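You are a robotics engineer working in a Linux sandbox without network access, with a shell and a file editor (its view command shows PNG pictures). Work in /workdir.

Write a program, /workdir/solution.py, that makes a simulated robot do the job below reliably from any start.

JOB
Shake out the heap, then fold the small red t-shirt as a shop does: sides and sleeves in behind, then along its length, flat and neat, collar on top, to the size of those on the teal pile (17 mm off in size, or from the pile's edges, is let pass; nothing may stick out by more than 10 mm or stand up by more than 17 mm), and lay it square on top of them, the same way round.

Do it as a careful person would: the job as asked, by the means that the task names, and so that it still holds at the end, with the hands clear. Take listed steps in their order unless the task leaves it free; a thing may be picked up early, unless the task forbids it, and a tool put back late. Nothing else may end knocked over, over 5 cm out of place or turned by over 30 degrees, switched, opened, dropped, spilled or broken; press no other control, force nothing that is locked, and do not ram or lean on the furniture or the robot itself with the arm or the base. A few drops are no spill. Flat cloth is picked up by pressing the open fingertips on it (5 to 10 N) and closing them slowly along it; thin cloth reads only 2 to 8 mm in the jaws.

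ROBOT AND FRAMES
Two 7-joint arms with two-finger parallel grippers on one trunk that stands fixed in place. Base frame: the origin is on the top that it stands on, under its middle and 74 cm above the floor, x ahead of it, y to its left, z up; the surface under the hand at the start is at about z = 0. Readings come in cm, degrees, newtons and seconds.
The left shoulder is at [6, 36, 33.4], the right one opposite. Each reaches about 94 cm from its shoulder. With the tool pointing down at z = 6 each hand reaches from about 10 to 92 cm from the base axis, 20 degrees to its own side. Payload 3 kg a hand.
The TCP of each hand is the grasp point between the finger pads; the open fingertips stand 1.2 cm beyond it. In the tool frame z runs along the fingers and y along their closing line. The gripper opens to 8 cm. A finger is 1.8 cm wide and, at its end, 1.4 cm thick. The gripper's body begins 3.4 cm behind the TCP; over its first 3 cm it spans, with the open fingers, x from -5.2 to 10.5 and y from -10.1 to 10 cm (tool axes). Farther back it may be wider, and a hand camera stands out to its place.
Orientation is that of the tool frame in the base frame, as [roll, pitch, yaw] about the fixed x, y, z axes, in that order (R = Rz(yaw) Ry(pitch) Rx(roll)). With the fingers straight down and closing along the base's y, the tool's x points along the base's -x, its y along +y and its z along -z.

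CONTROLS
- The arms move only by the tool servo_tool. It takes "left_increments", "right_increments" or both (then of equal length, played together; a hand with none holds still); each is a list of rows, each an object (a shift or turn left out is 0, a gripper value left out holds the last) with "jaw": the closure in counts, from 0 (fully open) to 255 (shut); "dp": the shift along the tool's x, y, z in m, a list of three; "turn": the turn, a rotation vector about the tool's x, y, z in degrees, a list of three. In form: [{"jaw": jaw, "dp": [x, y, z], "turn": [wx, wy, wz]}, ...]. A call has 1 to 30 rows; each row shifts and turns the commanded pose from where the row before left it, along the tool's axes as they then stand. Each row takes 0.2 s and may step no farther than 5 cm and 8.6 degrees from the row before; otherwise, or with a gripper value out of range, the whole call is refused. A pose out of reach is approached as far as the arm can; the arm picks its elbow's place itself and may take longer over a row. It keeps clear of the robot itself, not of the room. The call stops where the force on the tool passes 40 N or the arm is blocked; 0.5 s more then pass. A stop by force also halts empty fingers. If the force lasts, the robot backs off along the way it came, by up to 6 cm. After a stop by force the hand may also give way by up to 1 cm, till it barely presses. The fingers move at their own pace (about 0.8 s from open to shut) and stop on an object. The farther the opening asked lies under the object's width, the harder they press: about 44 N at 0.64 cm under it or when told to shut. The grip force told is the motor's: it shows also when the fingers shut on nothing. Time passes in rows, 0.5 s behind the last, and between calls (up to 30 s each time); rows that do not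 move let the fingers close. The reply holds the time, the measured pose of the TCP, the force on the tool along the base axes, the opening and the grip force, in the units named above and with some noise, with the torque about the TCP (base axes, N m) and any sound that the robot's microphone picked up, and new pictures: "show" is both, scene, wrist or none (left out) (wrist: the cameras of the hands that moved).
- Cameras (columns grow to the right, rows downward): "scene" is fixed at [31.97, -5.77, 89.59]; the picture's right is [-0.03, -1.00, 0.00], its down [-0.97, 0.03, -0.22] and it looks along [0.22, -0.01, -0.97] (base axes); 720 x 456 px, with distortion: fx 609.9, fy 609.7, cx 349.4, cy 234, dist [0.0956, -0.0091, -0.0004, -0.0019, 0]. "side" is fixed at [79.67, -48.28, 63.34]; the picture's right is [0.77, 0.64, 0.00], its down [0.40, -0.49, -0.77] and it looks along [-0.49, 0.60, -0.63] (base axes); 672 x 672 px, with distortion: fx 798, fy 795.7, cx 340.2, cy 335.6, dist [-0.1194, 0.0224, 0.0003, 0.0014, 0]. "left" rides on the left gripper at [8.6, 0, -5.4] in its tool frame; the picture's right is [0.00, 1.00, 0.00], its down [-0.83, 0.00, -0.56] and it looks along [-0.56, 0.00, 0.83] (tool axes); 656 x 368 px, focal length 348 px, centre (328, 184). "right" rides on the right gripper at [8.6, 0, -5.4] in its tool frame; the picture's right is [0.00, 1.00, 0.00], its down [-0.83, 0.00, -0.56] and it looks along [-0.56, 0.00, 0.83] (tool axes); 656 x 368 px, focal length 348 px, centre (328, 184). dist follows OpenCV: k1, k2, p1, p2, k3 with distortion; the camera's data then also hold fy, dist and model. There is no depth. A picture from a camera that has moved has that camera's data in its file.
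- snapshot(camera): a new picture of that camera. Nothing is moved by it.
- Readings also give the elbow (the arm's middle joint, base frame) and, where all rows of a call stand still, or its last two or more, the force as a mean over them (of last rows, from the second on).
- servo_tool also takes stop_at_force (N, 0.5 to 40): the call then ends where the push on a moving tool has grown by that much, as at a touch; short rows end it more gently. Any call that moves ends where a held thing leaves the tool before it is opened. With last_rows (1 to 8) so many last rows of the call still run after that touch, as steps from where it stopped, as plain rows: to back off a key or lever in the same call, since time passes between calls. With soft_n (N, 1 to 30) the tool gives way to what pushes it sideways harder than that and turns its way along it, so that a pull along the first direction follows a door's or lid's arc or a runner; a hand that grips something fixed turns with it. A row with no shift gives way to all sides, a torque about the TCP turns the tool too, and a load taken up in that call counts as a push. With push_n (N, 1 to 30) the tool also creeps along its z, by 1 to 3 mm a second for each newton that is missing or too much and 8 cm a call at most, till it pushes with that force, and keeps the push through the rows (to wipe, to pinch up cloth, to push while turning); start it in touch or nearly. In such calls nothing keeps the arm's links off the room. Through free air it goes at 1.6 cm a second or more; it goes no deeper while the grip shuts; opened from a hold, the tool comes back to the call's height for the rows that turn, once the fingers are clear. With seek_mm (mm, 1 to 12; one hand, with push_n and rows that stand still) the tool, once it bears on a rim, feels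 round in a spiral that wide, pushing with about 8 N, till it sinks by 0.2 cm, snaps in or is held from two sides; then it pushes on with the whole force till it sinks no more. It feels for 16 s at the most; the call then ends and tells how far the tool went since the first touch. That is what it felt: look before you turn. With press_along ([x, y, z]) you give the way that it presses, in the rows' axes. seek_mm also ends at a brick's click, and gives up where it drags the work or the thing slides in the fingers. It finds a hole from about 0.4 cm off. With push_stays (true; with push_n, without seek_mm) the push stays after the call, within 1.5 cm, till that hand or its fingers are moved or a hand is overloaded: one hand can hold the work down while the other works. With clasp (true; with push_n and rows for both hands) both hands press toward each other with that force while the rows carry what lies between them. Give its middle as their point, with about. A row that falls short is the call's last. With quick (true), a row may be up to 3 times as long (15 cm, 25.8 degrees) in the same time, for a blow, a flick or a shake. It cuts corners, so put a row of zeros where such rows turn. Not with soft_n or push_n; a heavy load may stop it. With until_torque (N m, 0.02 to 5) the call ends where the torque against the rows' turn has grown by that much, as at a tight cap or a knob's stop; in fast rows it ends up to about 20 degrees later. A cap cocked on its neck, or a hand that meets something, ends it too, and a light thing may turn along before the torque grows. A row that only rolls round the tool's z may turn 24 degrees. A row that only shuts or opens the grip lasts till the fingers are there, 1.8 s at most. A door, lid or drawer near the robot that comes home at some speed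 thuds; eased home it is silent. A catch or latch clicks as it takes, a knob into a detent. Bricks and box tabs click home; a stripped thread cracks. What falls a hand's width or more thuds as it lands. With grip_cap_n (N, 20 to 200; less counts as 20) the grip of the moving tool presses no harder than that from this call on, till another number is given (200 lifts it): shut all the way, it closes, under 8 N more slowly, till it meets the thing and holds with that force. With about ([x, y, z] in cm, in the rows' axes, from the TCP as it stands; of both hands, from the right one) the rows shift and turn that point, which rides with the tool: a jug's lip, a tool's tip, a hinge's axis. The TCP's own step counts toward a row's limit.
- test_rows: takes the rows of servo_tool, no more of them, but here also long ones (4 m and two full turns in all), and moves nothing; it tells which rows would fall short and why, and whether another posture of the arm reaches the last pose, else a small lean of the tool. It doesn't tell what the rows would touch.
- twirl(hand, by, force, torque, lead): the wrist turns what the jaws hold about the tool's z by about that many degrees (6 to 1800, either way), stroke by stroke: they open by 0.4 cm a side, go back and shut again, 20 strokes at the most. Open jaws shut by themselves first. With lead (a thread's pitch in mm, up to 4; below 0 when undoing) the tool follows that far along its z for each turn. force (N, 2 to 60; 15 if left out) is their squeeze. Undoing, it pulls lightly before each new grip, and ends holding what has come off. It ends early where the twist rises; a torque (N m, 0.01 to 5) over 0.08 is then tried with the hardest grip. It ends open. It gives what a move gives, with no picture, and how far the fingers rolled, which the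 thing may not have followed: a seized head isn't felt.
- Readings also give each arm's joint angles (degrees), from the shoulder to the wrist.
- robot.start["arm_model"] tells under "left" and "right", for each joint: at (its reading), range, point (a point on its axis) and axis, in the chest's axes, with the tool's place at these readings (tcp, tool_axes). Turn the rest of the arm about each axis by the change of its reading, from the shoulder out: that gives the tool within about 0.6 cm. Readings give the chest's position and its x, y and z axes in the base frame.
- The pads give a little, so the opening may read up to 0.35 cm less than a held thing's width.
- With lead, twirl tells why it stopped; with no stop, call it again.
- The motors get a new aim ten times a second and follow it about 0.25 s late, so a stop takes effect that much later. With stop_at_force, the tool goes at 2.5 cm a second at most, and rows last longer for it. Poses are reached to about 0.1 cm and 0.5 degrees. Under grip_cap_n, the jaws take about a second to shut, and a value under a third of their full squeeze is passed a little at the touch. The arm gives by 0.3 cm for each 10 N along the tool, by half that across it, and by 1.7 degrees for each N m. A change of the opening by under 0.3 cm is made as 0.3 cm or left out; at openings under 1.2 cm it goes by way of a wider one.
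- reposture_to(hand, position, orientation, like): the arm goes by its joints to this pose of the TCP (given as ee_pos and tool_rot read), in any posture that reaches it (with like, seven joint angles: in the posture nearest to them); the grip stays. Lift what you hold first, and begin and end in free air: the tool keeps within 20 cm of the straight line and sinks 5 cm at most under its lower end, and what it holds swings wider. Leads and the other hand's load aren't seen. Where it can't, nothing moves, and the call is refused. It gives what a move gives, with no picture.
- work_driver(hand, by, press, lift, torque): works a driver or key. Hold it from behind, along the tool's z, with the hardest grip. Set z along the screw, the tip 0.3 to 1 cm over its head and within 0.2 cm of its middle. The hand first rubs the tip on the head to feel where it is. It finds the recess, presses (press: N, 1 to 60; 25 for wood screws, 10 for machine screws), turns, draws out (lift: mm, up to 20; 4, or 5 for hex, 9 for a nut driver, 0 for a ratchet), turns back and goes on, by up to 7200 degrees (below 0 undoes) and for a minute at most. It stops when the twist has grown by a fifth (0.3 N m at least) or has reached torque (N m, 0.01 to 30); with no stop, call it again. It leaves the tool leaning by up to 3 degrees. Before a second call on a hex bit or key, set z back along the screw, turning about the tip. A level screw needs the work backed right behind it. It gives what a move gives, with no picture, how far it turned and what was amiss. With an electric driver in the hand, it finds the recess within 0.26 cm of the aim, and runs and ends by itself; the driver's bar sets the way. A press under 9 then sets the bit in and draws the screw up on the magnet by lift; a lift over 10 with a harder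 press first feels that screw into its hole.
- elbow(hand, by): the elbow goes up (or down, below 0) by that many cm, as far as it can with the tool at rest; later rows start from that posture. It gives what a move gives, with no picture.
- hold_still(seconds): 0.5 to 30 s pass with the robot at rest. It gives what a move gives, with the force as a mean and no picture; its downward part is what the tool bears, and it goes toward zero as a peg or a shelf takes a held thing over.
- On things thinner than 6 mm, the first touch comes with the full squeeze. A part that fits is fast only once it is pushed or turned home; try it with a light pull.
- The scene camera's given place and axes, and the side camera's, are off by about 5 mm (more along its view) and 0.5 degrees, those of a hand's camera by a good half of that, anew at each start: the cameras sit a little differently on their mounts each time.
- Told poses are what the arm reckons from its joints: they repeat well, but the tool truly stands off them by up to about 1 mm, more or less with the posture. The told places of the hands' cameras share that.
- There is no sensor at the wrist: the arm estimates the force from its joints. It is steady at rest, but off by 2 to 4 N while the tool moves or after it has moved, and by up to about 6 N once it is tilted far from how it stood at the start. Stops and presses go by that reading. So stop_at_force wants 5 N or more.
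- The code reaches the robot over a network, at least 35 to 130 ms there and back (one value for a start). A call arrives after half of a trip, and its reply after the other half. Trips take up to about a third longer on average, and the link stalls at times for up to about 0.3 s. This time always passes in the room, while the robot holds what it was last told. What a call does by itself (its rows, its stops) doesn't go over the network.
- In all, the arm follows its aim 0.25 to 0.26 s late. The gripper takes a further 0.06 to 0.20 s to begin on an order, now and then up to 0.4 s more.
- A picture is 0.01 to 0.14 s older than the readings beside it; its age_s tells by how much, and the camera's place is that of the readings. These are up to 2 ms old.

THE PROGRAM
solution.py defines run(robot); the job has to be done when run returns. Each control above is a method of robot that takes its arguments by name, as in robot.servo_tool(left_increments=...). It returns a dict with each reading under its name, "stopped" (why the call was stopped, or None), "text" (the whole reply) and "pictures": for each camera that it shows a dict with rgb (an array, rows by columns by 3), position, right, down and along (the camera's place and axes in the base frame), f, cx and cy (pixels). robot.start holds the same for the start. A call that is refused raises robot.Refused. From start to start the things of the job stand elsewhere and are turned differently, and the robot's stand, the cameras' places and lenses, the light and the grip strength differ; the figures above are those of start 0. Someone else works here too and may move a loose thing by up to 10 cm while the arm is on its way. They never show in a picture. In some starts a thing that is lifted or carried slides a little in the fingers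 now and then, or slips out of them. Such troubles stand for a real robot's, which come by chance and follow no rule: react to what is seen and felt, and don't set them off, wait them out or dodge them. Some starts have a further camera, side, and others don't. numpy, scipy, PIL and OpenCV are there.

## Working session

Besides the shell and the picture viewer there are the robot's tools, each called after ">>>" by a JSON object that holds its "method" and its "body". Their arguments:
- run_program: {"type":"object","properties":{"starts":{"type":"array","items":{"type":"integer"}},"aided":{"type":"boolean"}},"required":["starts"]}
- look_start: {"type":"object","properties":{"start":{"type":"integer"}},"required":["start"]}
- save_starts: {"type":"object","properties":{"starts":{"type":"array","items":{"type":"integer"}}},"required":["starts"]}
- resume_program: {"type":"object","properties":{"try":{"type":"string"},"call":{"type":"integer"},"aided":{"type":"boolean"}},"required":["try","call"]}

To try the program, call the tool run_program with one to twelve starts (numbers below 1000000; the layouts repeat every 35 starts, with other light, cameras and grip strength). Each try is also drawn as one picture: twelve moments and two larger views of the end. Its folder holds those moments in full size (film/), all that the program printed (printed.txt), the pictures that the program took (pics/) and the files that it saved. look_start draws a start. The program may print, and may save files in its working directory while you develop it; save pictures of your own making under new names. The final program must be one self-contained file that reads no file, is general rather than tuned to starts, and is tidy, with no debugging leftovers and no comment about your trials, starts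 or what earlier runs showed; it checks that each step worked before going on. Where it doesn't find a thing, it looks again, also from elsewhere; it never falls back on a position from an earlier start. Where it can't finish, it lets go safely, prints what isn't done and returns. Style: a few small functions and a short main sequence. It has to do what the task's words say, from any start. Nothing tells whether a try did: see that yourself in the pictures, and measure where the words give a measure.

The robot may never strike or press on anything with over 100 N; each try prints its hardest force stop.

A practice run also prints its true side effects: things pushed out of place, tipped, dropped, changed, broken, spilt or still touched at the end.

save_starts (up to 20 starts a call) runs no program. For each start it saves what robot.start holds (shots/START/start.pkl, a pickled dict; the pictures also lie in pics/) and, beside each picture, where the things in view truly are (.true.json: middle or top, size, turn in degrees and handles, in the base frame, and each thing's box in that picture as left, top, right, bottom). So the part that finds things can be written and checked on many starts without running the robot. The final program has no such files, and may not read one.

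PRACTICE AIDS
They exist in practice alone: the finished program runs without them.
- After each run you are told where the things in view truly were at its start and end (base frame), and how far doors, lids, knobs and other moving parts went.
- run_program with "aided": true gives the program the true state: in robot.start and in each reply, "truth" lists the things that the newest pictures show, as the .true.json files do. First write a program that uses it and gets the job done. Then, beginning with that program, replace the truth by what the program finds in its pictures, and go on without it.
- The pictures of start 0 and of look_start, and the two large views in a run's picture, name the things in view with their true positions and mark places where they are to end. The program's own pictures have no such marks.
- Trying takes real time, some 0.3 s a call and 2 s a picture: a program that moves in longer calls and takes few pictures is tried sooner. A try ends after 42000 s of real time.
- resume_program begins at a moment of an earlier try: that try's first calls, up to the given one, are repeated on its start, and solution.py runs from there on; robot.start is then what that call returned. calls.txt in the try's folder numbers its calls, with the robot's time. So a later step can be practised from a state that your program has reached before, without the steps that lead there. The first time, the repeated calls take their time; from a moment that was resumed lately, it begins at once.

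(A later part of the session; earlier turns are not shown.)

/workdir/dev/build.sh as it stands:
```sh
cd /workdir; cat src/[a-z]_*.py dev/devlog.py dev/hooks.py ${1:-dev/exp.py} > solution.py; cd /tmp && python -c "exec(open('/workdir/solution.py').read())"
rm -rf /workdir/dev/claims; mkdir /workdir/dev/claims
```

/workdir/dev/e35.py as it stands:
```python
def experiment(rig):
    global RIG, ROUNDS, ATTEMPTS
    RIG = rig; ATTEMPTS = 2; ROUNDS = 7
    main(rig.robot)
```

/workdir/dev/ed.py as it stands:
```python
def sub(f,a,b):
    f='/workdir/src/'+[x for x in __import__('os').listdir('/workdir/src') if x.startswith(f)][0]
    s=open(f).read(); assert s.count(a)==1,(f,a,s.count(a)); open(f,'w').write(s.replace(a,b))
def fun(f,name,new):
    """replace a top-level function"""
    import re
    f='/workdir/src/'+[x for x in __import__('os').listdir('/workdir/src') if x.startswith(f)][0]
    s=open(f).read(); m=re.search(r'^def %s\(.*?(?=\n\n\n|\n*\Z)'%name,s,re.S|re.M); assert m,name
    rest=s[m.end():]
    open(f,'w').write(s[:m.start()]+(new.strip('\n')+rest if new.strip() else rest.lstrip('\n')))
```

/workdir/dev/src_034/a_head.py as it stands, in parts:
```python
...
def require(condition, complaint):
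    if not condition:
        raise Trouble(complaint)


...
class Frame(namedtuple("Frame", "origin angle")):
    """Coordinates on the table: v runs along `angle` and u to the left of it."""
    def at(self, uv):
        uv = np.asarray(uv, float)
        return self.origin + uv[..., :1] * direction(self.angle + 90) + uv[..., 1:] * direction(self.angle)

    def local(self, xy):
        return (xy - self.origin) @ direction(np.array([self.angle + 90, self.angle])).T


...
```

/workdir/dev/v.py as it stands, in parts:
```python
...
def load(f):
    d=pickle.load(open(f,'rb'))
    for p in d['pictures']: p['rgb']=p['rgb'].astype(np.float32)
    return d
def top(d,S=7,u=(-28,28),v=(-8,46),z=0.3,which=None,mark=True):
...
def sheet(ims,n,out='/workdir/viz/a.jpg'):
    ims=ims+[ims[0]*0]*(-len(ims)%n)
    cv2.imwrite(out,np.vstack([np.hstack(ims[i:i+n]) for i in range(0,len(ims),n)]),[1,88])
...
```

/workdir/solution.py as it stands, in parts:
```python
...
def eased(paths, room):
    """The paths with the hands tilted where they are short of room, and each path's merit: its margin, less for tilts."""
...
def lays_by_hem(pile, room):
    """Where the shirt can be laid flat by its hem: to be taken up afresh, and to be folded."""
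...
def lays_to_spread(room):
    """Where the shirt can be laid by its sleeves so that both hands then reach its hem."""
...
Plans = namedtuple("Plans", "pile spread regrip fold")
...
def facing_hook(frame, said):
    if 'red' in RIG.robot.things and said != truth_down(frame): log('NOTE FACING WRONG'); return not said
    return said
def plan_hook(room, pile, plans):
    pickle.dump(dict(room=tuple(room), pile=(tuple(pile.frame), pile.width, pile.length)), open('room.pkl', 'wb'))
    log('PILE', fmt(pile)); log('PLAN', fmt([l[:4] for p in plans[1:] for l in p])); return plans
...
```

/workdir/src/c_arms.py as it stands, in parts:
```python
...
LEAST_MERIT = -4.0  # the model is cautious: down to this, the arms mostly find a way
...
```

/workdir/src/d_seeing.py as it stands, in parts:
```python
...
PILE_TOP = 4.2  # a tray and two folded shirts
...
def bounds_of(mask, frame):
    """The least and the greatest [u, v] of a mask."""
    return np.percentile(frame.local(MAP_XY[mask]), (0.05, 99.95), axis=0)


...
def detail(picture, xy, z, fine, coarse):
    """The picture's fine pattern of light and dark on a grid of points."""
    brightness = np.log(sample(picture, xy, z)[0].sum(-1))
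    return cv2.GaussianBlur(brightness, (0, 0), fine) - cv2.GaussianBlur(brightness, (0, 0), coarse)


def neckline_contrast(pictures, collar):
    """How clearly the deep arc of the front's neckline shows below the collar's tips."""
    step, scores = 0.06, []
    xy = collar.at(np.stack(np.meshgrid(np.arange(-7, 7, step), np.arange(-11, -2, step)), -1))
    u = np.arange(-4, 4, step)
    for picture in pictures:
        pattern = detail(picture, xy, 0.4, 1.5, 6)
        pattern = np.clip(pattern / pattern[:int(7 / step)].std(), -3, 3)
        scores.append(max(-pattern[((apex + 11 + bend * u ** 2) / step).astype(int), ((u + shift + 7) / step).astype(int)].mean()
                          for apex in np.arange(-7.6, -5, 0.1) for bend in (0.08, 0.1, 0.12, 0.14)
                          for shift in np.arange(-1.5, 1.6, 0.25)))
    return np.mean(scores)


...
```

```bash
cd /workdir; cat src/f_*.py src/g_*.py
```

```text
# ---------------------------------------------------------------- handling cloth

def approach(rig, room, station, opening, hands=BOTH):
    """Bring the empty hands down to a station from the roomiest place above it."""
    apart, shifts = station[:, :2] - station[::-1, :2], np.vstack([(0, 0), 5 * direction(np.arange(0, 360, 45))])
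    above = np.array([moved(station, shift) for shift in shifts])
    above[..., :2] += np.clip(30 - norm(apart), 0, 4)[:, None] * unit(apart)
    above[..., 2] += 15
    above = eased(np.where(np.isin(BOTH, hands)[:, None], above, station), room)[0]
    rig.jump(above[np.argmax(np.minimum(margins(above, room), 4) - 0.1 * norm(shifts) - 0.02 * norm(above[..., 4:]).sum(1))], room)
    if lookup(room.tray_depth, station[hands, :2]).max() > -20:
        rig.go(moved(station, z=station[:, 2] + 5), hands=hands, opening=opening)
        rig.go(station, hands=hands, step=0.9)
    else:
        rig.go(moved(station, z=station[:, 2] + 3), station, hands=hands, opening=opening)


def press(rig, hands):
    """Press the fingertips down until they sink no farther."""
    for rows in (7, 4, 6, 6, 6):
        here = rig.station()
        rig.play([here] * rows, hands, push_n=7)
        if (here - rig.station())[:, 2].max() < 0.15:
            return


def pinch(rig, room, station, opening, toward, clear=1.0, hands=BOTH, down_to=np.inf, least=EMPTY_GAP):
    """Press the open fingertips on the cloth at a station and close them along it; tells whether they hold it.

    While they close, the hands shift by half the opening times `toward`: one finger then stands still.
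    """
    start = station.copy()
    start[hands, :3] -= clear * tool_axes(start)[hands, 2]
    approach(rig, room, start, opening, hands)
    press(rig, hands)
    here, shut = rig.station(), np.linspace(0, 1, 7)
    here[:, 2] = np.minimum(here[:, 2], down_to + 0.015 * norm(here[:, 4:]))
    rig.play([moved(here, k * opening / 2 * toward) for k in np.r_[shut, 1, 1, 1]], hands, dict(enumerate(opening * (1 - shut))))
    for _ in range(3):
        rig.play([moved(rig.station(), z=here[:, 2] + 1)], hands, {0: 0})
        if not rig.now["stopped"]:
            break
    if rig.gaps(hands).min() > least:
        return True
    let_go(rig, -toward, 1, hands=hands)
    return False


def let_go(rig, way, sweep, opening=2.4, hands=BOTH):
    """Open the fingers the way that the cloth is to fall, sweep on to lay its edge over, and rise."""
    here = rig.station()
    steps = [(k * opening / 2, 0) for k in (0.33, 0.67, 1)]
    steps += [(opening / 2 + k * sweep, z) for k, z in ((0.3, 0), (0.65, 0), (1, 0.2), (1.3, 1.5), (1.3, 5), (1.3, 8))]
    path = [moved(here, shift * way, here[:, 2] + z) for shift, z in steps]
    for _ in range(3):
        rig.play(path, hands, dict(enumerate(np.linspace(rig.gaps(hands).max(), opening, 4)[1:])))
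        if rig.gaps(hands).min() > opening - 0.5 or not rig.is_at(here, hands):
            break
    if not rig.is_at(path[-1], hands):
        with suppress(Trouble):
            rig.go(path[-1], hands=hands, opening=opening)
    require(rig.gaps(hands).min() > opening - 0.5, "the fingers do not open")


def shake_and_lay(rig, room, lay, sweep):
    """Pull the hanging shirt taut between the hands, shake it, and lay it down."""
    half = min(norm(np.diff(rig.station()[:, :2], axis=0))[0] / 2, lay.half - 1)
    spots = [abreast(lay.frame, np.r_[half, [lay.half] * 3], v + np.array([0, 0, -5, 5]), 47)[lay.way]
             for v in (40, 29, 18)]
    slack, taut = best_of(spots, room, (0.4, 0.2, 0))[:2]
    rig.travel(slack, room, 47)
    rig.raise_elbows()
    rig.go(taut, step=0.5, stop_at_force=5)
    rig.check_hold()
    here = rig.station()
    flick = np.r_[5 * direction(lay.frame.angle), 2, 0, 0, 0]
    half = norm(np.diff(here[:, :2], axis=0))[0] / 2 - (0.5 if rig.now["stopped"] else 0.1)
    here[:, :2] = here[:, :2].mean(0) + half * unit(here[:, :2] - here[:, :2].mean(0))
    rig.play([here + k * flick for k in (0, 1, -1, 1, -1, 0, 0, 0)], quick=True)
    rig.check_hold()
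    rig.go(eased(lay_paths(lay.frame, half)[lay.way, :-1], room)[0], step=3.5)
    rig.check_hold()
    let_go(rig, -direction(lay.frame.angle), sweep, 4)


def spread_by_tips(rig, room, mask, tried, lay):
    """Take the shirt by two far tips and lay it out, which lets its hem fall free; tells whether it was laid."""
    pairs, worth = far_tips(mask, tried)
    paths = np.concatenate([pick_paths(Frame((a + b) / 2, heading(a - b) - 90), norm(a - b) / 2 - 1.6, 0) for a, b in pairs])
    if merits_of(paths, room).max() < -2:
        fetch(rig, room, mask)
        return False
    path = best_of(paths, room, np.repeat(2 * worth + CHANCE.normal(0, 0.5, len(worth)), 2))
    if not pinch(rig, room, path[0], 3.5, np.array([0.1, 0]), clear=3):
        return False
    rig.go(path[1:])
    shake_and_lay(rig, room, lay, 0)
    return True


def fold_over(rig, room, path, way, opening):
    """Pinch the cloth at the start of a path, carry it over and lay it down; tells whether the fingers got hold of it."""
    if not pinch(rig, room, path[0], opening, way):
        return False
    rig.go(path[1:-1], step=1.6)
    rig.check_hold()
    let_go(rig, way, 2)
    return True


def alone(frame, line, room):
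    """The better hand's path through a line of [u, v, z], and that hand."""
    paths, merits = eased(single_paths(frame, np.asarray(line, float), room), room)
    hand = int(np.argmax(merits - 0.02 * np.abs(norm(frame.at(line[0][:2]) - SHOULDERS[:, :2]) - 50)))
    return paths[hand], (hand,)


def fetch(rig, room, mask):
    """Carry the shirt with one hand to a free place."""
    spot, goal = MAP_XY.reshape(-1, 2)[(depth_in(mask) + np.minimum(np.abs(room.tray_depth), 6)).argmax()], free_spot(room)
    top, far = room.pile_top * (lookup(room.tray_depth, spot) > -4), norm(goal - spot)
    path, hands = alone(Frame(spot, heading(goal - spot)), [(0, 0, top), (0, far / 3, 42), (0, far - 6, 42), (0, far + 6, 4)], room)
    if pinch(rig, room, moved(path[0], z=path[0, :, 2] - top), 4, np.array([0.1, 0]), 3.5 + top, hands):
        rig.go(path[1:], hands=hands)
        let_go(rig, unit(goal - spot), 0, 5, hands)


def pat(rig, room, frame, lines, z, opening=2.0, spacing=4.0):
    """Press the cloth down to the height z, spot by spot along a polyline of [u, v]."""
    spots = trace(lines, spacing)[:, ::-1] * MIRROR
    path, hands = alone(Frame(frame.origin, frame.angle + 90), np.pad(spots, ((0, 0), (0, 1))), room._replace(pile_top=-1))
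    path[..., 4:] = path[norm(path[..., 4:]).sum(1).argmax(), :, 4:]
    approach(rig, room, moved(path[0], z=np.maximum(path[0, :, 2], z + 3.5)), opening, hands)
    for first in range(0, len(path), 6):
        rig.go(moved(rig.station(), z=z + 3.5), moved(path[first], z=z + 3.5), hands=hands)
        rig.play([moved(spot, z=z + up) for spot in path[first:first + 6] for up in (3.5, 0.8, 0, 0, 3.5)], hands)
        require(not rig.now["stopped"], "the patting was cut short")


# ---------------------------------------------------------------- the steps of the job

Plans = namedtuple("Plans", "pile spread regrip fold")
NO_POINTS = np.zeros((0, 2))


def look_round(rig, room):
    """Find the table, the pile and the red shirt's mask, and take the shirt off the pile if it lies there."""
    for aside in (0, 8, -4, 0):
        pictures = survey(rig, room, aside)
        table = find_table(pictures) if room.table is None else room.table
        pictures = [balanced(picture, table) for picture in pictures]
        teal, red = (patch_in(pictures, test, 3.5, table) for test in (is_teal, is_red))
        if area(red) > 60:
            if area(teal) > 320 or (area(teal) > 200 and depth_in(teal)[red].max() < -3):
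                survey_hook(pictures)
                return room_round(table, teal), red_patch(pictures, table)
            fetch(rig, room_round(table, teal | red), red)
    raise Trouble("the red shirt and the pile are not both in view")


def renewed(plans, rig, room):
    """Where to lay the shirt; planned afresh if the pile has been moved."""
    if plans is not None and norm(plans.pile.frame.origin - MAP_XY[room.tray_depth > 0].mean(0)) < 2:
        return plans
    pile = look_at_pile(rig, room)
    return plan_hook(room, pile, Plans(pile, lays_to_spread(room), *lays_by_hem(pile, room)))


def promise(lay, plans, face_down=False):
    """The merit of a lay with those that follow; the last has to turn the shirt over, so that its sleeves fall outward."""
    if face_down:
        sequel = max(promise(later, plans) for later in plans.regrip if later.way != lay.next_way)
        return min(lay.merit, sequel) - 0.8
    return min(lay.merit, plans.fold[1 - lay.next_way].merit) + 0.05 * lay.merit


def next_hem_lay(picks, face_down, plans):
    """The way to pick the hem and the lay to put it down; changing the way turns the shirt over."""
    options = [(min(picks[1 - lay.way] + 1, lay.merit) + 0.6, 1 - lay.way, lay) for lay in plans.fold if not face_down]
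    for lay, way in product(plans.regrip, BOTH):
        options.append((min(picks[way] + 1, promise(lay, plans, face_down == (way == lay.way))), way, lay))
    return max(options, key=lambda option: option[0] + 0.01 * option[2].merit)[1:]


def lies_face_down(rig, room, frame, mask):
    collar = Frame(frame.at((0, max(collar_of(mask, frame, room), NECK_SIDE[1]))), frame.angle)
    pictures = opposite_views(rig, room, np.r_[collar.at((0, -5)), 0], frame.angle, 32, 15)
    contrast = neckline_contrast(pictures, collar)
    note("neck", pictures, frame=tuple(collar), value=contrast)
    return facing_hook(frame, contrast < 1.2)


def look_at_spread(rig, room, frame):
    """The frame and mask of the shirt that was just laid, and how far its sleeves reach out; None for that if it is askew."""
    pictures, mask = close_look(rig, room, frame, (23, 0.3), 62)
    outline = BODY[lookup(room.table_depth, frame.at(BODY)) > 1]
    frame = fitted(mask, frame, outline)
    spans = np.array([side * cuff_of(mask, frame, side)[0] for side in SIDES])
    note("flat", pictures, mask=mask, frame=tuple(frame), value=(misfit_of(mask, frame, outline), spans, bounds_of(mask, frame)[:, 1]))
    return frame, mask, spans if misfit_of(mask, frame, outline) < 1.2 and collar_of(mask, frame, room) > NECK[1] + 0.2 else None


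def shake_out(rig):
    """Shake the shirt and lay it until it lies flat and face down where it can be folded."""
    plans, face_down, tried = None, None, NO_POINTS
    for count in range(ROUNDS):
        room, mask = look_round(rig, rig.room)
        rig.room = room
        plans = renewed(plans, rig, room)
        hem, width, misfit = find_hem(mask, tried)
        note("survey", SURVEY, mask=mask, value=(misfit, width))
        if misfit > CHANCE.uniform(1.3, 1.8):
            lay = max(plans.spread, key=lambda lay: promise(lay, plans) if count < 2 else lay.merit + CHANCE.uniform(0, 1.5))
            if spread_by_tips(rig, room, mask, tried, lay):
                tried = rig.station()[:, :2]
            face_down = None
            continue
        paths, picks = eased(pick_paths(hem, width / 2 - HEM_INSET), room)
        if picks.max() < LEAST_MERIT:
            tried, face_down = paths[0, 0, :, :2], None
            continue
        way, lay = next_hem_lay(picks, face_down, plans)
        note("hem", None, value=(picks, way, lay.way, lay.next_way, lay.frame))
        if not pinch(rig, room, paths[way, 0], 3.2, direction(hem.angle)):
            continue
        rig.go(paths[way, 1:])
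        shake_and_lay(rig, room, lay, 2 * (way != lay.way))
        tried, face_down = rig.station()[:, :2] if misfit > 1 else NO_POINTS, None
        frame, mask, spans = look_at_spread(rig, room, lay.frame)
        if spans is None:
            continue
        tried, face_down = NO_POINTS, lies_face_down(rig, room, frame, mask)
        if face_down and lay.next_way == FOLDING and spans.min() > LEAST_SPAN:
            return room, plans.pile, frame, mask
    raise Trouble("the shirt does not come to lie flat")


ROUNDS, THICK, LEAST_SPAN, SHORTER = 8, 1.5, 17.8, 1.4


def fold_side(rig, room, frame, mask, side, width):
    """Fold one side and its sleeve in over the back; returns the new mask."""
    thickness = THICK + np.array([0.6 * (side < 0), 0])  # the second sleeve comes to lie on the first
    for bite in (2.2, 2.6, 3.0):
        mask = mask & (room.tray_depth < -2.5)
        hem = edge_of(mask, frame, (side * 12, 10), (0, -1))[1]
        corner = edge_of(mask, frame, (0, hem + 2.5), (side, 0))
        grips = np.array([cuff_of(mask, frame, side) - (side * (bite + 0.6), 1), corner - (side * bite, 1.1)])
        path = best_of(side_fold_paths(frame, side, grips, width, thickness[:, None, None], 9, bite + 1.2), room)
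        folded = fold_over(rig, room, path, direction(frame.angle - 90 * side), bite + 1.2)
        pictures, mask = close_look(rig, room, frame, (21, 0.5), 60)
        if folded:
            break
    edges = np.array([edge_of(mask, frame, (0, v), (side, 0))[0] for v in (4, 12, 20, 28, 36)])
    note("side", pictures, mask=mask, frame=tuple(frame), value=edges)
    require(np.abs(side * edges - width / 2).max() < 2.5, "a side is not folded in straight")
    return mask


def fold_length(rig, room, frame, mask, pile):
    """Fold the hem up to the collar; returns the frame of the fold and the packet's length."""
    for bite in (2.4, 2.8, 3.2):
        frame, _ = centred(mask, frame, np.arange(4, 38, 3))
        grips = np.array([edge_of(mask, frame, (side * GRIP_HALF, 10), (0, -1)) + (0, bite) for side in SIDES])
        end = collar_of(mask, frame, room)
        crease = end - pile.length + SHORTER
        path = best_of(length_fold_paths(frame, grips, crease - CREASE, 9, bite + 1.2), room)
        if fold_over(rig, room, path, direction(frame.angle), bite + 1.2):
            break
        _, mask = close_look(rig, room, frame, (21, 0.5), 60)
    pictures, mask = close_look(rig, room, frame, (crease + pile.length / 2, 1.2), 42)
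    frame, widths = centred(mask, frame, crease + np.linspace(0.15, 0.75, 7) * pile.length)
    start, top = bounds_of(mask, frame)[:, 1]
    note("length", pictures, mask=mask, frame=tuple(frame), value=(widths, top - end, start - crease, end - start))
    require(max(abs(widths.max() - pile.width), abs(start - crease), top - end - 1) < 2, "the packet has the wrong size")
    return Frame(frame.at((0, start)), frame.angle), end - start


CREASE = 1.3


def plan_transfer(room, fold, length, pile, bite):
    """The hands that take the packet to the pile, both where they can, and their paths up and down."""
    lift, put = transfer_paths(fold, bite, length, pile)
    paths, merits = eased(np.concatenate([lift, put], 1), room)
    hands = BOTH
    if merits.max() < LEAST_MERIT:
        paths, merits = eased(single_transfers(np.concatenate([lift[0], put[0]]), room), room)
        require(merits.max() > LEAST_MERIT, "no hand reaches both the packet and the pile")
        hands = (merits.argmax() // 2,)
    return hands, *np.split(paths[merits.argmax()], [lift.shape[1]])


def stack(rig, room, fold, length, pile):
    """Take the packet by all layers of its fold and lay it on the pile, collar up."""
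    for bite, down_to in ((3, 0.95), (3.3, 0.8), (3.3, 0.7)):
        hands, lift, put = plan_transfer(room, fold, length, pile, bite)
        if pinch(rig, room, lift[0], bite + 1.5, direction(fold.angle), 2.2, hands, down_to, 0.32):
            break
    else:
        raise Trouble("the fingers do not get hold of the packet")
    probe(rig, "pinched")
    rig.go(lift[1:], hands=hands, step=2)
    if hands == BOTH:
        rig.travel(put[0], room, length + 6, step=2)
    else:
        rig.go(put[0], hands=hands, step=2)
    probe(rig, "over")
    rig.check_hold(hands)
    rig.go(put[1:], hands=hands, step=1.6)
    rig.check_hold(hands)
    probe(rig, "put")
    let_go(rig, -direction(pile.frame.angle), 0, 3, hands)


def check_stack(rig, room, pile):
    """Measure the shirt on the pile against what is let pass."""
    pictures, mask = close_look(rig, room, pile.frame, (0, PILE_TOP + 1.2), 42)
    bounds, edges = bounds_of(mask, pile.frame), edges_of(mask, pile.frame)
    off = bounds - np.outer((-0.5, 0.5), np.add(pile[1:], ROUNDING))
    teal, bump = patch_in(pictures, is_teal, PILE_TOP - 1, room.table), unevenness(pictures, mask, pile.frame)
    note("pile", pictures, mask=mask, frame=tuple(pile.frame), value=(bounds[1] - bounds[0], edges[1] - edges[0], off.ravel(), np.abs(bounds - edges).ravel(), bump))
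    require(area(teal & (depth_in(mask) < -2.5)) < 4 and np.abs(off).max() < 1.7, "the shirt is not square on the pile")
    require(np.abs(off[1] - off[0]).max() < 1.7, "the shirt is not of the pile's size")
    require((np.abs(bounds - edges) < [[1, 1], [1, 1 + COLLAR_TIPS]]).all(), "a part of the shirt sticks out")
    require(bump < 1.6, "a part of the shirt stands up")


ROUNDING, COLLAR_TIPS = 0.5, 0.7


def flatten(rig, room, pile):
    """Pat the shirt on the pile down."""
    pat(rig, room, pile.frame, [(8, 7), (8, -9), (4, -9), (4, 7), (-4, 7), (-4, -9), (-8, -9), (-8, 7)], PILE_TOP + 1.5)


def fold_and_stack(rig):
    room, pile, frame, mask = shake_out(rig)
    for side in SIDES:
        mask = fold_side(rig, room, frame, mask, side, pile.width)
    fold, length = fold_length(rig, room, frame, mask, pile)
    pile = look_at_pile(rig, room)
    stack(rig, room, fold, length, pile)
    flatten(rig, room, pile)
    check_stack(rig, room, pile)


def set_down(rig, room):
    """Put whatever the hands still hold on the table, and take them clear of it."""
    here = rig.station()
    hands = tuple(hand for hand in BOTH if 0.08 < rig.now[NAMES[hand] + "_finger_gap"] < 1.5)
    if hands and here[hands, 2].min() > 14 and room.table is not None:
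        with suppress(Trouble):
            rig.go(eased(moved(here, free_spot(room) - here[hands, :2].mean(0), 14)[None], room)[0], hands=hands[:1] if norm(here[0, :2] - here[1, :2]) > 50 else BOTH, step=3)
    if hands:
        let_go(rig, np.zeros(2), 0, 4, hands)


def run(robot):
    rig = Rig(robot)
    for _ in range(ATTEMPTS):
        try:
            fold_and_stack(rig)
            print("The red shirt lies folded on the pile.")
            return
        except (Trouble, robot.Refused) as trouble:
            print("Setback:", trouble)
            note("setback", None, value=str(trouble))
            set_down(rig, rig.room)
    print("Not done: the red shirt does not lie neatly folded on the pile.")


ATTEMPTS = 4
```

```bash
cd /workdir; cat dev/devlog.py; cat dev/n.py; cat dev/v.py; cat dev/p.sh; cat dev/l.sh; cat dev/t9.py; cat dev/fake.py
```

```text
# ---- dev
import pickle, time
LOG = open('log.txt', 'w')
def log(*a): print(*a, file=LOG, flush=True)
np.set_printoptions(precision=2, suppress=True, linewidth=200)
class Spy:
    def __init__(s, robot): s.r = robot; s.start = robot.start; s.n = 0; s.truth = robot.start.get('truth') or []; s.Refused = robot.Refused; s.clock = 0; s.saved = 0; s.things = {}
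    def __getattr__(s, name):
        def call(**kw):
            t = time.time(); s.n += 1
            try: r = getattr(s.r, name)(**kw)
            except s.Refused as e: log('REFUSED', s.n, name, kw.get('hand'), np.round(kw.get('position', 0), 1), e); raise
            for x in r.get('truth') or []:
                if 'red' in x['name']: s.things['red'] = x
                if 'shirt tray' in x['name']:
                    o = s.things.setdefault('tray', x)
                    if norm(np.subtract(x['centre'], o['centre'])) > 0.5: log('NOTE MOVED', s.n, np.subtract(x['centre'], o['centre'])[:2], x['yaw'] - o['yaw']); s.things['tray'] = x
            if 'left_ee_pos' in r and name != 'test_rows':
                g = Rig(s); g.now = r; s.clock = r['clock']
                log(f"#{s.n} real {time.time()-t:.0f} clk {r['clock']}", *[f"{h[0]} {g.pose(i).round(1).tolist()} F{r[h+'_force']} g{r[h+'_finger_gap']}" for i, h in enumerate(NAMES)],
                    str(r['stopped'])[:60], [k for k in kw if 'incr' not in k], len(kw.get('left_increments') or kw.get('right_increments') or []), name[:5],
                    'J', *[np.rint(r[h + '_joint angles']).astype(int).tolist() for h in NAMES], 'E', *[np.rint(r[h + '_elbow']).astype(int).tolist() for h in NAMES])
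            for k in r:
                if 'short' in k or 'out of reach' in k: log('SHORT', s.n, name[:4], k[0], str(r[k])[:40].split(' (')[0], str(r[k]).split('(', 1)[-1][:90])
            return r
        return call
def small(p): return dict(p, rgb=p['rgb'].astype(np.float16) if p['rgb'].dtype != np.uint8 else p['rgb'])
def save(rig, tag, pictures, **kw):
    s = rig.robot
    pickle.dump(dict(kw, tag=tag, n=s.n, clock=s.clock, truth=s.things.get('red'), pictures=[small(p) for p in pictures]), open(f'look{s.saved:02d}.pkl', 'wb')); s.saved += 1
    log('LOOK', s.saved - 1, tag, 'call', s.n, s.things.get('red'))
import os
def claim():
    for k in range(1000):
        try: os.mkdir(f'/workdir/dev/claims/{k}'); return k
        except FileExistsError: pass
def restore(run, look):
    r = pickle.load(open(f'/workdir/runs/{run}/room.pkl', 'rb')); pickle.dump(r, open('room.pkl', 'wb'))
    d = pickle.load(open(f'/workdir/runs/{run}/look{look:02d}.pkl', 'rb'))
    return Room(*r['room']), Box(Frame(*r['pile'][0]), *r['pile'][1:]), Frame(*d['frame']), d.get('mask')
def which(rig, table):
    """the entry of table {(run, call): ...} whose logged pose equals the present one"""
    import re
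    best = []
    for (run, call) in table:
        lines = [l for l in open(f'/workdir/runs/{run}/log.txt') if l.startswith('#') and int(l.split()[0][1:]) <= call]
        p = np.array([eval(x) for x in re.findall(r' [lr] (\[[^\]]*\])', lines[-1])])
        best.append((np.abs(p - rig.station())[:, :3].sum(), run, call))
    log('WHICH', sorted(best)); return min(best)[1:]
def looker(rig, room):
    def look(tag, frame, v, distance=55, z=0.3):
        pictures, mask = close_look(rig, room, frame, v, distance, z); save(rig, tag, pictures, mask=mask, frame=tuple(frame))
        t = rig.robot.things.get('red') or {}; print(tag, rig.robot.n, t.get('lies_open'), t.get('top_z'), end='; '); return mask
    return look
main = run
def run(robot):
    rig = Rig(Spy(robot))
    try: experiment(rig)
    except Trouble as e: print('TROUBLE', rig.robot.n, e); log('TROUBLE', e, rig.now['text'])
"""n.py RUN [starts] : compact notes"""
import sys,glob,re
for f in sorted(glob.glob(f'/workdir/runs/{sys.argv[1]}_start*/log.txt')):
    s=f.split('start')[1].split('/')[0]
    if sys.argv[2:] and s not in sys.argv[2:]: continue
    o=[]
    for l in open(f):
        if not l.startswith('NOTE'): continue
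        w=l.split(); t=w[1]; x=[float(v) for v in re.findall(r'-?\d+\.?\d*',' '.join(w[3:]).split(' top')[0])]
        if t=='survey': o.append('S%.1f'%(x[0] if len(x)>1 else 9))
        elif t=='hem': o.append('H%s:%d>%d%s(%d,%d,%d)'%(w[2],x[2],x[3],'F' if 'None' in l or x[4]==2 else '>%d'%x[4],*x[-3:]))
        elif t=='flat': o.append('f%.1f/%.0f/%.0f'%tuple(x[:3])+('/%.1f'%x[4] if len(x)>4 else ''))
        elif t=='neck': o.append('UP' if x[0]>1.2 else 'dn')
        elif t=='side': o.append('side%s'%w[2])
        elif t=='length': o.append('LEN%s %.1fx%.1f'%(w[2],max(x[:7]),x[-1]))
        elif t=='pile': o.append('\n   PILE'+' '.join(w[2:])+'\n  ')
        elif t=='setback': o.append('!!%s %s\n  '%(w[2],' '.join(w[3:-1]).replace('a move was cut short: ','')[:36]))
        elif t in('PARAMS','FACING'): o.append(' '.join(w[2:]))
        elif t=='MOVED': o.append(' '.join(w[1:]))
    print(s,' '.join(o).strip())
"""v.py RUN starts... [--tags a,b] : top views of saved looks in the shirt's frame"""
import pickle, sys, glob, cv2, numpy as np
exec(''.join(open(f).read() for f in sorted(glob.glob('/workdir/src/[a-z]_*.py'))))
np.set_printoptions(precision=1,suppress=True,linewidth=200)
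def load(f):
    d=pickle.load(open(f,'rb'))
    for p in d['pictures']: p['rgb']=p['rgb'].astype(np.float32)
    return d
def top(d,S=7,u=(-28,28),v=(-8,46),z=0.3,which=None,mark=True):
    fr=Frame(*d['frame']) if 'frame' in d else Frame(MAP_XY[d['mask']].mean(0)-(19,0),0)
    uv=np.stack(np.meshgrid(np.arange(u[1],u[0],-1/S),np.arange(v[1],v[0],-1/S)),-1); xy=fr.at(uv)
    im=np.zeros(xy.shape[:2]+(3,)); w=np.zeros(xy.shape[:2])-1e9
    for i,p in enumerate(d['pictures']):
        if which is not None and i!=which: continue
        c,seen=sample(p,xy,z); q=np.where(seen,-norm(xy-p['position'][:2])*(len(d['pictures'])>2)-i*0.01,-1e8); m=q>w; im[m]=c[m]; w[m]=q[m]
    im=np.clip(im*np.array([215,200,170]),0,255).astype(np.uint8)[:,:,::-1].copy()
    px=lambda q:(int((u[1]-q[0])*S),int((v[1]-q[1])*S))
    t=d['truth']
    if t and mark:
        for i,c in enumerate(t['own_corners']+[t['neck']]):
            cv2.circle(im,px(fr.local(np.array(c[:2]))),3,[(255,0,0),(255,255,0),(0,255,0),(0,255,255),(255,255,255)][i],-1)
    return im
def sheet(ims,n,out='/workdir/viz/a.jpg'):
    ims=ims+[ims[0]*0]*(-len(ims)%n)
    cv2.imwrite(out,np.vstack([np.hstack(ims[i:i+n]) for i in range(0,len(ims),n)]),[1,88])
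if __name__=='__main__':
    a=[x for x in sys.argv[1:] if '=' not in x]; o=dict(x.split('=') for x in sys.argv[1:] if '=' in x)
    ims=[]
    for s in a[1:]:
        for f in sorted(glob.glob(f'/workdir/runs/{a[0]}_start{s}/look*.pkl')):
            d=load(f)
            if 'tags' in o and not any(d['tag'].startswith(t) for t in o['tags'].split(',')): continue
            im=top(d,float(o.get('S',7)),eval(o.get('u','(-28,28)')),eval(o.get('v','(-8,46)')),float(o.get('z',0.3)),mark='nomark' not in o)
            cv2.putText(im,f"{s}/{f[-6:-4]} {d['tag']} {d['truth'] and d['truth']['lies_open']}",(3,14),0,0.5,(0,0,0),1); ims.append(im)
    sheet(ims,int(o.get('n',4)))
#!/bin/sh
# p.sh RUN starts : packets on the table and on the pile
cd /workdir; python - "$@" <<'F'
exec(open('/workdir/dev/v.py').read().split("if __name__")[0])
ims=[]
for s in sys.argv[2:]:
    for f in sorted(glob.glob(f'/workdir/runs/{sys.argv[1]}_start{s}/look*.pkl')):
        d=load(f)
        if d['tag'] in('length','pile'):
            v=(15,45) if d['tag']=='length' else (-15,15)
            im=top(d,9,(-14,14),v,1.2 if d['tag']=='length' else 5.6,mark=False); cv2.putText(im,f"{s}/{f[-6:-4]} top {d['truth'] and d['truth']['top_z']}",(3,14),0,0.5,(0,0,0),1); ims.append(im)
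sheet(ims,min(6,len(ims)))
F
#!/bin/sh
# l.sh RUN start from to [J]
awk -v a=$3 -v b=$4 '/^#/{n=substr($1,2)+0; if(n>=a&&n<=b)print}' /workdir/runs/$1_start$2/log.txt | sed -e 's/real [0-9]* //; s/, /,/g; s/\.0\([],]\)/\1/g; s/-0\([],]\)/0\1/g; s/None //; s/\[\] //' -e "s/\['hand','position','orientation','like'\] 0 //" | sed "s/ F\[[^]]*\]//g; s/clk [0-9.]* //" | if [ -z "$5" ]; then sed 's/ J .*//'; else cat; fi
exec(open('dev/t8.py').read())
for s in map(int,sys.argv[1:]):
    room,pile=room_of(s); t=time.time()
    (R,F),S=lays_by_hem(pile,room),lays_to_spread(room)
    pickle.dump([(l.merit,tuple(l.frame),l.way) for l in F],open(f'data/plans{s}.pkl','wb'))
    put=merits_of(transfer_paths(pile.frame,3,22,pile)[1],room)
    print('%2d'%s,'%2.0fs'%(time.time()-t),' / '.join('%3.0f %3.0f %4.0f: %4.1f'%(*l.frame.origin,l.frame.angle,l.merit) for l in F),'| regrip',np.array([l.merit for l in R]),'spread',np.array([l.merit for l in S]),'put',put,flush=True)
"""Kinematic stand-in that replays saved pictures: catches coding errors before a run."""
import sys,pickle,os,numpy as np
from scipy.spatial.transform import Rotation
class Fake:
    class Refused(Exception): pass
    def __init__(s,k):
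        s.start=pickle.load(open(f'/workdir/shots/{k}/start.pkl','rb')); s.d=pickle.load(open(f'/workdir/data/s{k}.pkl','rb')); s.start['truth']=s.d['start']
        s.now={k:v for k,v in s.start.items() if k!='pictures'}
    def servo_tool(s,**kw):
        r=dict(s.now); r['stopped']=None
        for h in ('left','right'):
            p=np.array(r[h+'_ee_pos'],float); R=Rotation.from_euler('xyz',r[h+'_tool_rot'],degrees=True); rows=kw.get(h+'_increments',[]); assert len(rows)<=30
            for row in rows:
                k=3 if kw.get('quick') else 1
                assert np.linalg.norm(row['dp'])<=0.05*k and np.linalg.norm(row['turn'])<=8.6*k,(row,np.linalg.norm(row['turn']))
                p=p+R.apply(row['dp'])*100; R=R*Rotation.from_rotvec(row['turn'],degrees=True)
                if 'jaw' in row: r[h+'_finger_gap']=max(8*(1-row['jaw']/255),0.3)
                if 'stop_at_force' in kw and p[2]<5.9 and p[1]>5 and len(kw)==2 and r[h+'_finger_gap']<1: r['stopped']='touch'; break
            r[h+'_ee_pos']=p.tolist(); r[h+'_tool_rot']=R.as_euler('xyz',degrees=True).tolist()
        r['clock']=round(r['clock']+0.5+0.2*len(kw.get('left_increments') or kw.get('right_increments')),1); s.now=r; return r
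    def reposture_to(s,hand,position,orientation,like):
        s.now=dict(s.now,stopped=None,**{hand+'_ee_pos':position,hand+'_tool_rot':orientation}); return s.now
    def elbow(s,hand,by): return s.now
    def test_rows(s,**kw): return dict(text='would fall short' if np.random.rand()<0.5 else 'ok')
    def hold_still(s,seconds): return s.now
    def snapshot(s,camera):
        p=np.array(s.now[camera+'_ee_pos']); R=Rotation.from_euler('xyz',s.now[camera+'_tool_rot'],degrees=True)
        c=p+R.apply([8.6,0,-5.4]); a=R.apply([-0.56,0,0.83])
        return dict(pictures={camera:min(s.d['views'],key=lambda v:np.linalg.norm(v['position']-c)+30*np.linalg.norm(v['along']-a))},truth=s.d['start'])
os.chdir('/tmp'); G={}; exec(compile(open('/workdir/solution.py').read(),'/workdir/solution.py','exec'),G)
if sys.argv[1]=='all':
    def L(f):
        d=pickle.load(open(f'/workdir/runs/{f}.pkl','rb'))
        for p in d['pictures']: p['rgb']=p['rgb'].astype(np.float32)
        return d
    sv=G['survey']; n=[0]
    def survey(rig,room,aside=0):
        r=sv(rig,room); n[0]+=1
        return r if n[0]<3 else [dict(p,rgb=p['rgb']*np.float32([200,176,140])-4) for p in L('012_start11/look00')['pictures']]
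    G['survey']=survey; seq=iter(['012_start11/look01','016_start11/look01','016_start11/look03','016_start11/look04','016_start11/look05'])
    def close_look(*a):
        fr=sys._getframe(1); n=fr.f_code.co_name
        f={'look_at_spread':'012_start11/look01','fold_length':'016_start11/look04','check_stack':'016_start11/look05'}.get(n) or ('016_start11/look04' if a[4]<50 else '016_start11/look01' if fr.f_locals.get('side')==1 else '016_start11/look03')
        d=L(f); return d['pictures'],d['mask']
    G['close_look']=close_look; ov=G['opposite_views']
    G['opposite_views']=lambda rig,room,t,a,d,s: L('012_start11/look02')['pictures'] if d==32 else ov(rig,room,t,a,d,s)
    G['next_hem_lay']=lambda p,f,plans:(0,plans.fold[0]._replace(frame=G['Frame'](*L('012_start11/look01')['frame']))); G['facing_hook']=lambda f,s:True; G['LEAST_SPAN']=10; sys.argv=['','11']
for k in sys.argv[1:]: G['run'](Fake(int(k))); print()
```

```bash
cd /workdir; grep -l "FACING WRONG" runs/*/log.txt | head; cp -r src dev/src_036b; python - <<'F'
exec(open('/workdir/dev/ed.py').read())
sub('g',"    if merits.max() < LEAST_MERIT:\n        paths, merits = eased(single","    if merits.max() < LEAST_MERIT - 2.5:  # two hands lay it much more neatly\n        paths, merits = eased(single")
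sub('g',"    return facing_hook(frame, contrast < 1.2)","    facing_hook(frame, contrast < 1.2)\n    return contrast < 1.2")
sub('g',"    return plan_hook(room, pile, Plans(pile, lays_to_spread(room), *lays_by_hem(pile, room)))","    plans = Plans(pile, lays_to_spread(room), *lays_by_hem(pile, room))\n    plan_hook(room, pile, plans)\n    return plans")
F
cat > dev/final.sh <<'F'
cd /workdir; cat src/[a-z]_*.py | grep -v -E '^\s*(note|probe|[a-z]+_hook)\(' > /tmp/final.py
python - <<'G'
s=open('/tmp/final.py').read()
s=s.replace("    plans = Plans(pile, lays_to_spread(room), *lays_by_hem(pile, room))\n    return plans","    return Plans(pile, lays_to_spread(room), *lays_by_hem(pile, room))")
open('/workdir/solution.py','w').write(s); exec(s,{})
G
F
sh dev/build.sh dev/e35.py; time python dev/fake.py all
```

```text
runs/036_start274/log.txt
Setback: the fingers do not get hold of the packet
Setback: the fingers do not get hold of the packet
Not done: the red shirt does not lie neatly folded on the pile.

real	1m5.247s
user	1m3.629s
sys	0m0.455s
```

```bash
cd /workdir; cat dev/lay.py; cat dev/t8.py; cat dev/t31.py
```

```text
"""lay.py : sheet of all layouts with table, pile and planned frames"""
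exec(open('dev/t8.py').read())
ims=[]
for s in map(int,sys.argv[1:]):
    room,pile=room_of(s); im=np.full(room.table.shape+(3,),70,np.uint8); im[room.table]=(150,190,210); im[room.tray_depth>0]=(130,130,0)
    px=lambda p:tuple(((np.asarray(p)-MAP_ORIGIN)/CELL).astype(int)[::-1].tolist())
    for c in COLUMNS: cv2.circle(im,px(c[:2]),int(c[2]/CELL),(255,255,255),-1)
    cv2.arrowedLine(im,px(pile.frame.at((0,-8))),px(pile.frame.at((0,10))),(255,255,255),5,tipLength=0.3)
    f=f'data/plans{s}.pkl'
    if os.path.exists(f):
        for (m,fr,w),col in zip(pickle.load(open(f,'rb')),((0,0,255),(255,0,0))):
            cv2.polylines(im,[np.array([px(p) for p in Frame(*fr).at(SHIRT)])],True,col,4)
    im=cv2.resize(im[::-1,::-1],None,fx=0.3,fy=0.3,interpolation=cv2.INTER_AREA); cv2.putText(im,str(s),(3,16),0,0.6,(0,255,255),2); ims.append(im)
n=6; ims+=[ims[0]*0]*(-len(ims)%n); cv2.imwrite('viz/a.jpg',np.vstack([np.hstack(ims[i:i+n]) for i in range(0,len(ims),n)]))
import pickle, cv2, numpy as np, sys, time,os,glob
sys.path.insert(0,'dev')
np.set_printoptions(precision=1,suppress=True,linewidth=200)
exec(''.join(open(f).read() for f in sorted(glob.glob('src/[a-z]_*.py'))))
def room_of(s):
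    d=pickle.load(open(f'data/s{s}.pkl','rb')); T=np.load(f'data/table{s}.npy')
    V=[balanced(v,T) for v in d['views'][:6]]
    if d['truth']:
        top=max([x for x in d['truth'] if 'teal' in x['name']],key=lambda x:x['centre'][2]); P=Frame(np.array(top['centre'][:2]),top['yaw']+90)
    else: P=box_round(patch_in(V,is_teal,3.7,T),-100).frame
    return room_round(T,patch_in(V,is_teal,3.5,T)),Box(P,18.3,22.0)
"""t31.py layouts: what limits the fold frame"""
exec(open('dev/t8.py').read())
src=open('src/c_arms.py').read()
a=src[src.index('def arm_at'):src.index('def gap_between')].replace('def arm_at','def arm_terms').replace('return balls, np.min([','return np.array([').replace('room)], 0)','room)])'); exec(a)
T='far near twist bend col elbx lean x air hand'.split()
def why(paths,room,way=None):
    P,M=eased(paths,room); w=M.argmax() if way is None else way; m=margins(P[w],room); k=m.argmin()
    if m[k]>1.9: return '%.1f'%M[w]
    t=np.array([arm_terms(h,P[w,k,h],room) for h in BOTH]); h,j=np.unravel_index(t.argmin(),t.shape)
    return '%.1f(w%d k%d %s)'%(M[w],w,k,'LR'[h]+T[j] if t.min()<m[k]+0.01 else 'gap')
if __name__=='__main__':
  for s in map(int,sys.argv[1:]):
    room,pile=room_of(s)
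    for m,fr,w in sorted(pickle.load(open(f'data/plans{s}.pkl','rb')),key=lambda x:-x[0])[:1]:
        f=Frame(*fr); crease=20.5; o=np.minimum(SHIRT,SHOULDER[1])
        print(s,'%.1f'%m,f.origin,round(f.angle),'free %.1f tab %.1f'%(spare_room(f,SHIRT*(1,1.05),room.free_depth)-1,spare_room(f,o,room.table_depth)),'lay',why(lay_paths(f,14.8),room,w),
          'sides',*[why(side_fold_paths(f,side,np.array([(22.5,29.5),(14.5,1.5)])*(side,1),pile.width,1,2),room) for side in SIDES],
          'len',why(length_fold_paths(f,np.array([(7,2.4),(-7,2.4)]),crease,2),room),'lift',why(transfer_paths(Frame(f.at((0,crease)),f.angle),3,22,pile)[0],room))
```

```bash
cd /workdir; sed -i 's/255),0.3)/255),0.4)/' dev/fake.py; grep -n -B2 "FACING WRONG" runs/036_start274/log.txt | cut -c1-250; python dev/n.py 036 274; grep -h "NOTE neck" runs/03[3-6]*/log.txt | awk '{print $4}' | sort -n | tr '\n' ' '; time python dev/fake.py all
```

```text
158-LOOK 8 neck call 195 {'name': 'small red t-shirt', 'centre': [44.6, -8.1, 0.6], 'corners': [[27.4, -23.2, 1.2], [64.7, -19.7, 1.1], [60.0, 14.7, 0.8], [28.4, 14.2, 0.5]], 'top_z': 3.1, 'own_corners': [[60.0, 14.7, 0.8], [29.2, 13.3, 0.7], [24.7, 
159-NOTE neck 195 0.96 top 3.1
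160:NOTE FACING WRONG
274 S9.0 S1.6 H53:1>0F(31,-26,63) f0.6/25/24/43.0 UP S0.4 H119:0>0>1(44,15,-91) S0.5 H142:0>0>1(44,15,-91) S0.4 H165:0>0>1(44,15,-91) f1.1/20/20/41.6 dn WRONG S0.5 H207:1>0F(31,-26,63) f0.9/24/20/43.5 dn side282 side300 LEN320 17.1x20.7 
   PILE374 [[19.45 22.66] [18.25 21.8] [0.13 -0.29 0.91 -0.06] [0.22 0.13 0.97 0.73] 0.6] top 7.9
0.49 0.49 0.52 0.52 0.55 0.56 0.56 0.56 0.56 0.57 0.57 0.59 0.59 0.59 0.59 0.6 0.6 0.6 0.6 0.6 0.61 0.61 0.61 0.61 0.62 0.62 0.63 0.64 0.65 0.67 0.67 0.68 0.69 0.7 0.71 0.81 0.81 0.96 1.51 1.72 2.06 2.1 2.14 2.17 2.17 2.18 2.21 2.3 Setback: the shirt is not square on the pile
Setback: the shirt is not square on the pile
Not done: the red shirt does not lie neatly folded on the pile.

real	1m1.154s
user	1m0.938s
sys	0m0.385s
```

```bash
cd /workdir; cat > dev/t40.py <<'F'
exec(open('/workdir/dev/v.py').read().split("if __name__")[0])
ims=[];res=[]
for f in sorted(glob.glob('/workdir/runs/03[0-9]_start*/look*.pkl')):
    d=load(f)
    if d['tag']!='neck' or not d['truth']: continue
    fr=Frame(*d['frame']); c=fr.local(np.array(d['truth']['own_corners'])[:,:2]); down=c[0,0]<c[1,0]
    res.append((d['value'],down,f))
    if (not down and d['value']<1.8) or (down and d['value']>0.8):
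        for w in (0,1):
            im=top(d,14,(-9,9),(-13,3),0.4,which=w); cv2.putText(im,f"{f[14:26]} {d['value']:.2f} {'dn' if down else 'UP'}",(3,14),0,0.5,(255,255,255),1); ims.append(im)
print(sorted(round(float(r[0]),2) for r in res if not r[1])); print(sorted(round(float(r[0]),2) for r in res if r[1])[-10:])
sheet(ims,6)
F
python dev/t40.py
```

```text
[0.96, 1.51, 1.72, 2.06, 2.1, 2.14, 2.17, 2.17, 2.18, 2.21, 2.3]
[0.64, 0.65, 0.67, 0.67, 0.68, 0.69, 0.7, 0.71, 0.81, 0.81]
```

View /workdir/viz/a.jpg

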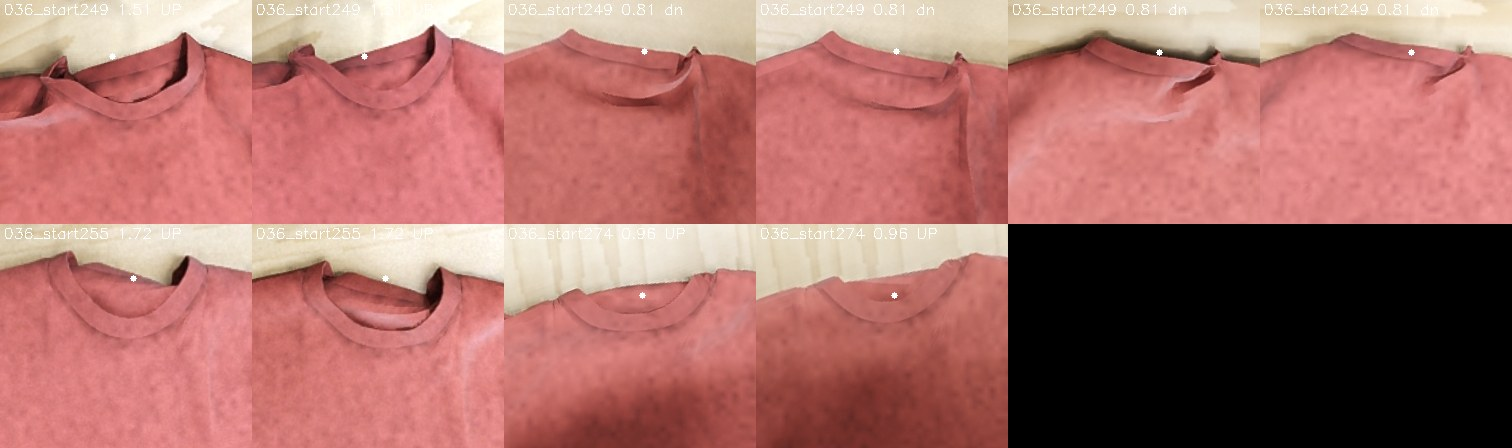

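```bash
cd /workdir; python - <<'F'
exec(open('/workdir/dev/ed.py').read())
sub('d','def neckline_contrast(pictures, collar):','def neckline_contrast(pictures, collar, z):')
sub('d','pattern = detail(picture, xy, 0.4, 1.5, 6)','pattern = detail(picture, xy, z, 1.5, 6)')
sub('g','neckline_contrast(pictures, collar)','neckline_contrast(pictures, collar, 0.4)')
F
cat > dev/t41.py <<'F'
exec(open('/workdir/dev/v.py').read().split("if __name__")[0])
d=load('/workdir/runs/036_start274/look08.pkl'); fr=Frame(*d['frame'])
print([round(neckline_contrast(d['pictures'],Frame(fr.at((0,k)),fr.angle),0.4),2) for k in (0,0.5,0.9,1.5)])
res=[]
for f in sorted(glob.glob('/workdir/runs/03[0-9]_start*/look*.pkl')):
    d=load(f)
    if d['tag']!='pile': continue
    fr=Frame(*d['frame']); b=bounds_of(d['mask'],fr)
    res.append((f[14:26],[round(float(neckline_contrast(d['pictures'],Frame(fr.at((b[:,0].mean(),b[1,1])),fr.angle),z)),1) for z in (5.8,)]))
print(*res)
F
python dev/t41.py
```

```text
[np.float32(0.96), np.float32(1.42), np.float32(1.88), np.float32(1.86)]
('034_start140', [2.0]) ('034_start145', [0.2]) ('035_start210', [1.9]) ('035_start213', [1.7]) ('035_start215', [1.9]) ('035_start218', [1.9]) ('035_start219', [1.9]) ('035_start235', [0.4]) ('036_start247', [1.8]) ('036_start249', [0.1]) ('036_start251', [2.0]) ('036_start257', [1.9]) ('036_start260', [2.1]) ('036_start260', [1.9]) ('036_start274', [2.2]) ('036_start278', [1.8])
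```

```bash
cd /workdir; python - <<'F'
exec(open('/workdir/dev/ed.py').read())
sub('g','''    require(bump < 1.6, "a part of the shirt stands up")''','''    require(bump < 1.6, "a part of the shirt stands up")
    collar = Frame(pile.frame.at((bounds[:, 0].mean(), bounds[1, 1])), pile.frame.angle)
    require(neckline_contrast(pictures, collar, PILE_TOP + 1.6) > 1, "the collar is not on top")''')
F
python dev/t9.py 13 19 30 27 10 4 16 18 20; python dev/lay.py 13 19 30 27 10 4 16 18 20 0 1 2
```

```text
13  3s  20  55 -119: -24.0 /  17  59 -137: -21.9 | regrip [-19.6 -19.6 -12.9 -12.3] spread [-11.8 -10.9 -20.  -15.8] put [  1.3 -13.3]
19  9s  36 -53   79: -11.2 /  53 -18 -118: -13.8 | regrip [ -1.  -11.9  -7.2  -0.9] spread [ -4.4   2.2   1.6 -12.9] put [  1.3 -14.8]
30 15s  47 -42   90: -6.4 /  51  -5  -97: -7.5 | regrip [-0.9 -5.6  0.1  0.6] spread [-0.3  0.3  1.  -4.9] put [  2.  -15.7]
27 26s  31 -25   60:  0.9 /  46  20 -102: -0.1 | regrip [2.7 1.4 2.  2.4] spread [ 0.5  1.3  1.1 -0.3] put [ -7.3 -24.9]
10 20s  51 -33   99: -0.6 /  54   1 -104:  0.9 | regrip [ 3.3 -2.5  2.   3.3] spread [ 1.3  3.3  2.8 -0.9] put [-23.8 -12.4]
 4 20s  55 -36   94: -4.4 /  58   2 -104: -0.4 | regrip [ 3.3 -4.   0.2  3.3] spread [ 2.   3.3  3.2 -4.4] put [-22.3  -0.3]
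16 19s  34 -21    1: -0.5 /  56  -2  -98: -4.0 | regrip [ 3.3 -6.3 -0.   3.3] spread [ 1.5  3.2  3.3 -5.8] put [ -1.3 -10.8]
18 18s  33 -21    4: -1.6 /  58  -3 -103: -4.4 | regrip [ 3.3 -6.7 -1.2  3.3] spread [ 1.4  3.3  3.  -6.2] put [-2.8 -8. ]
20 20s  17  -0  -27: -1.1 /  47 -29  116: -4.2 | regrip [ 0.  -1.3 -1.5 -0.7] spread [-0.6 -0.3 -3.2 -2.9] put [  1.  -13.7]
```

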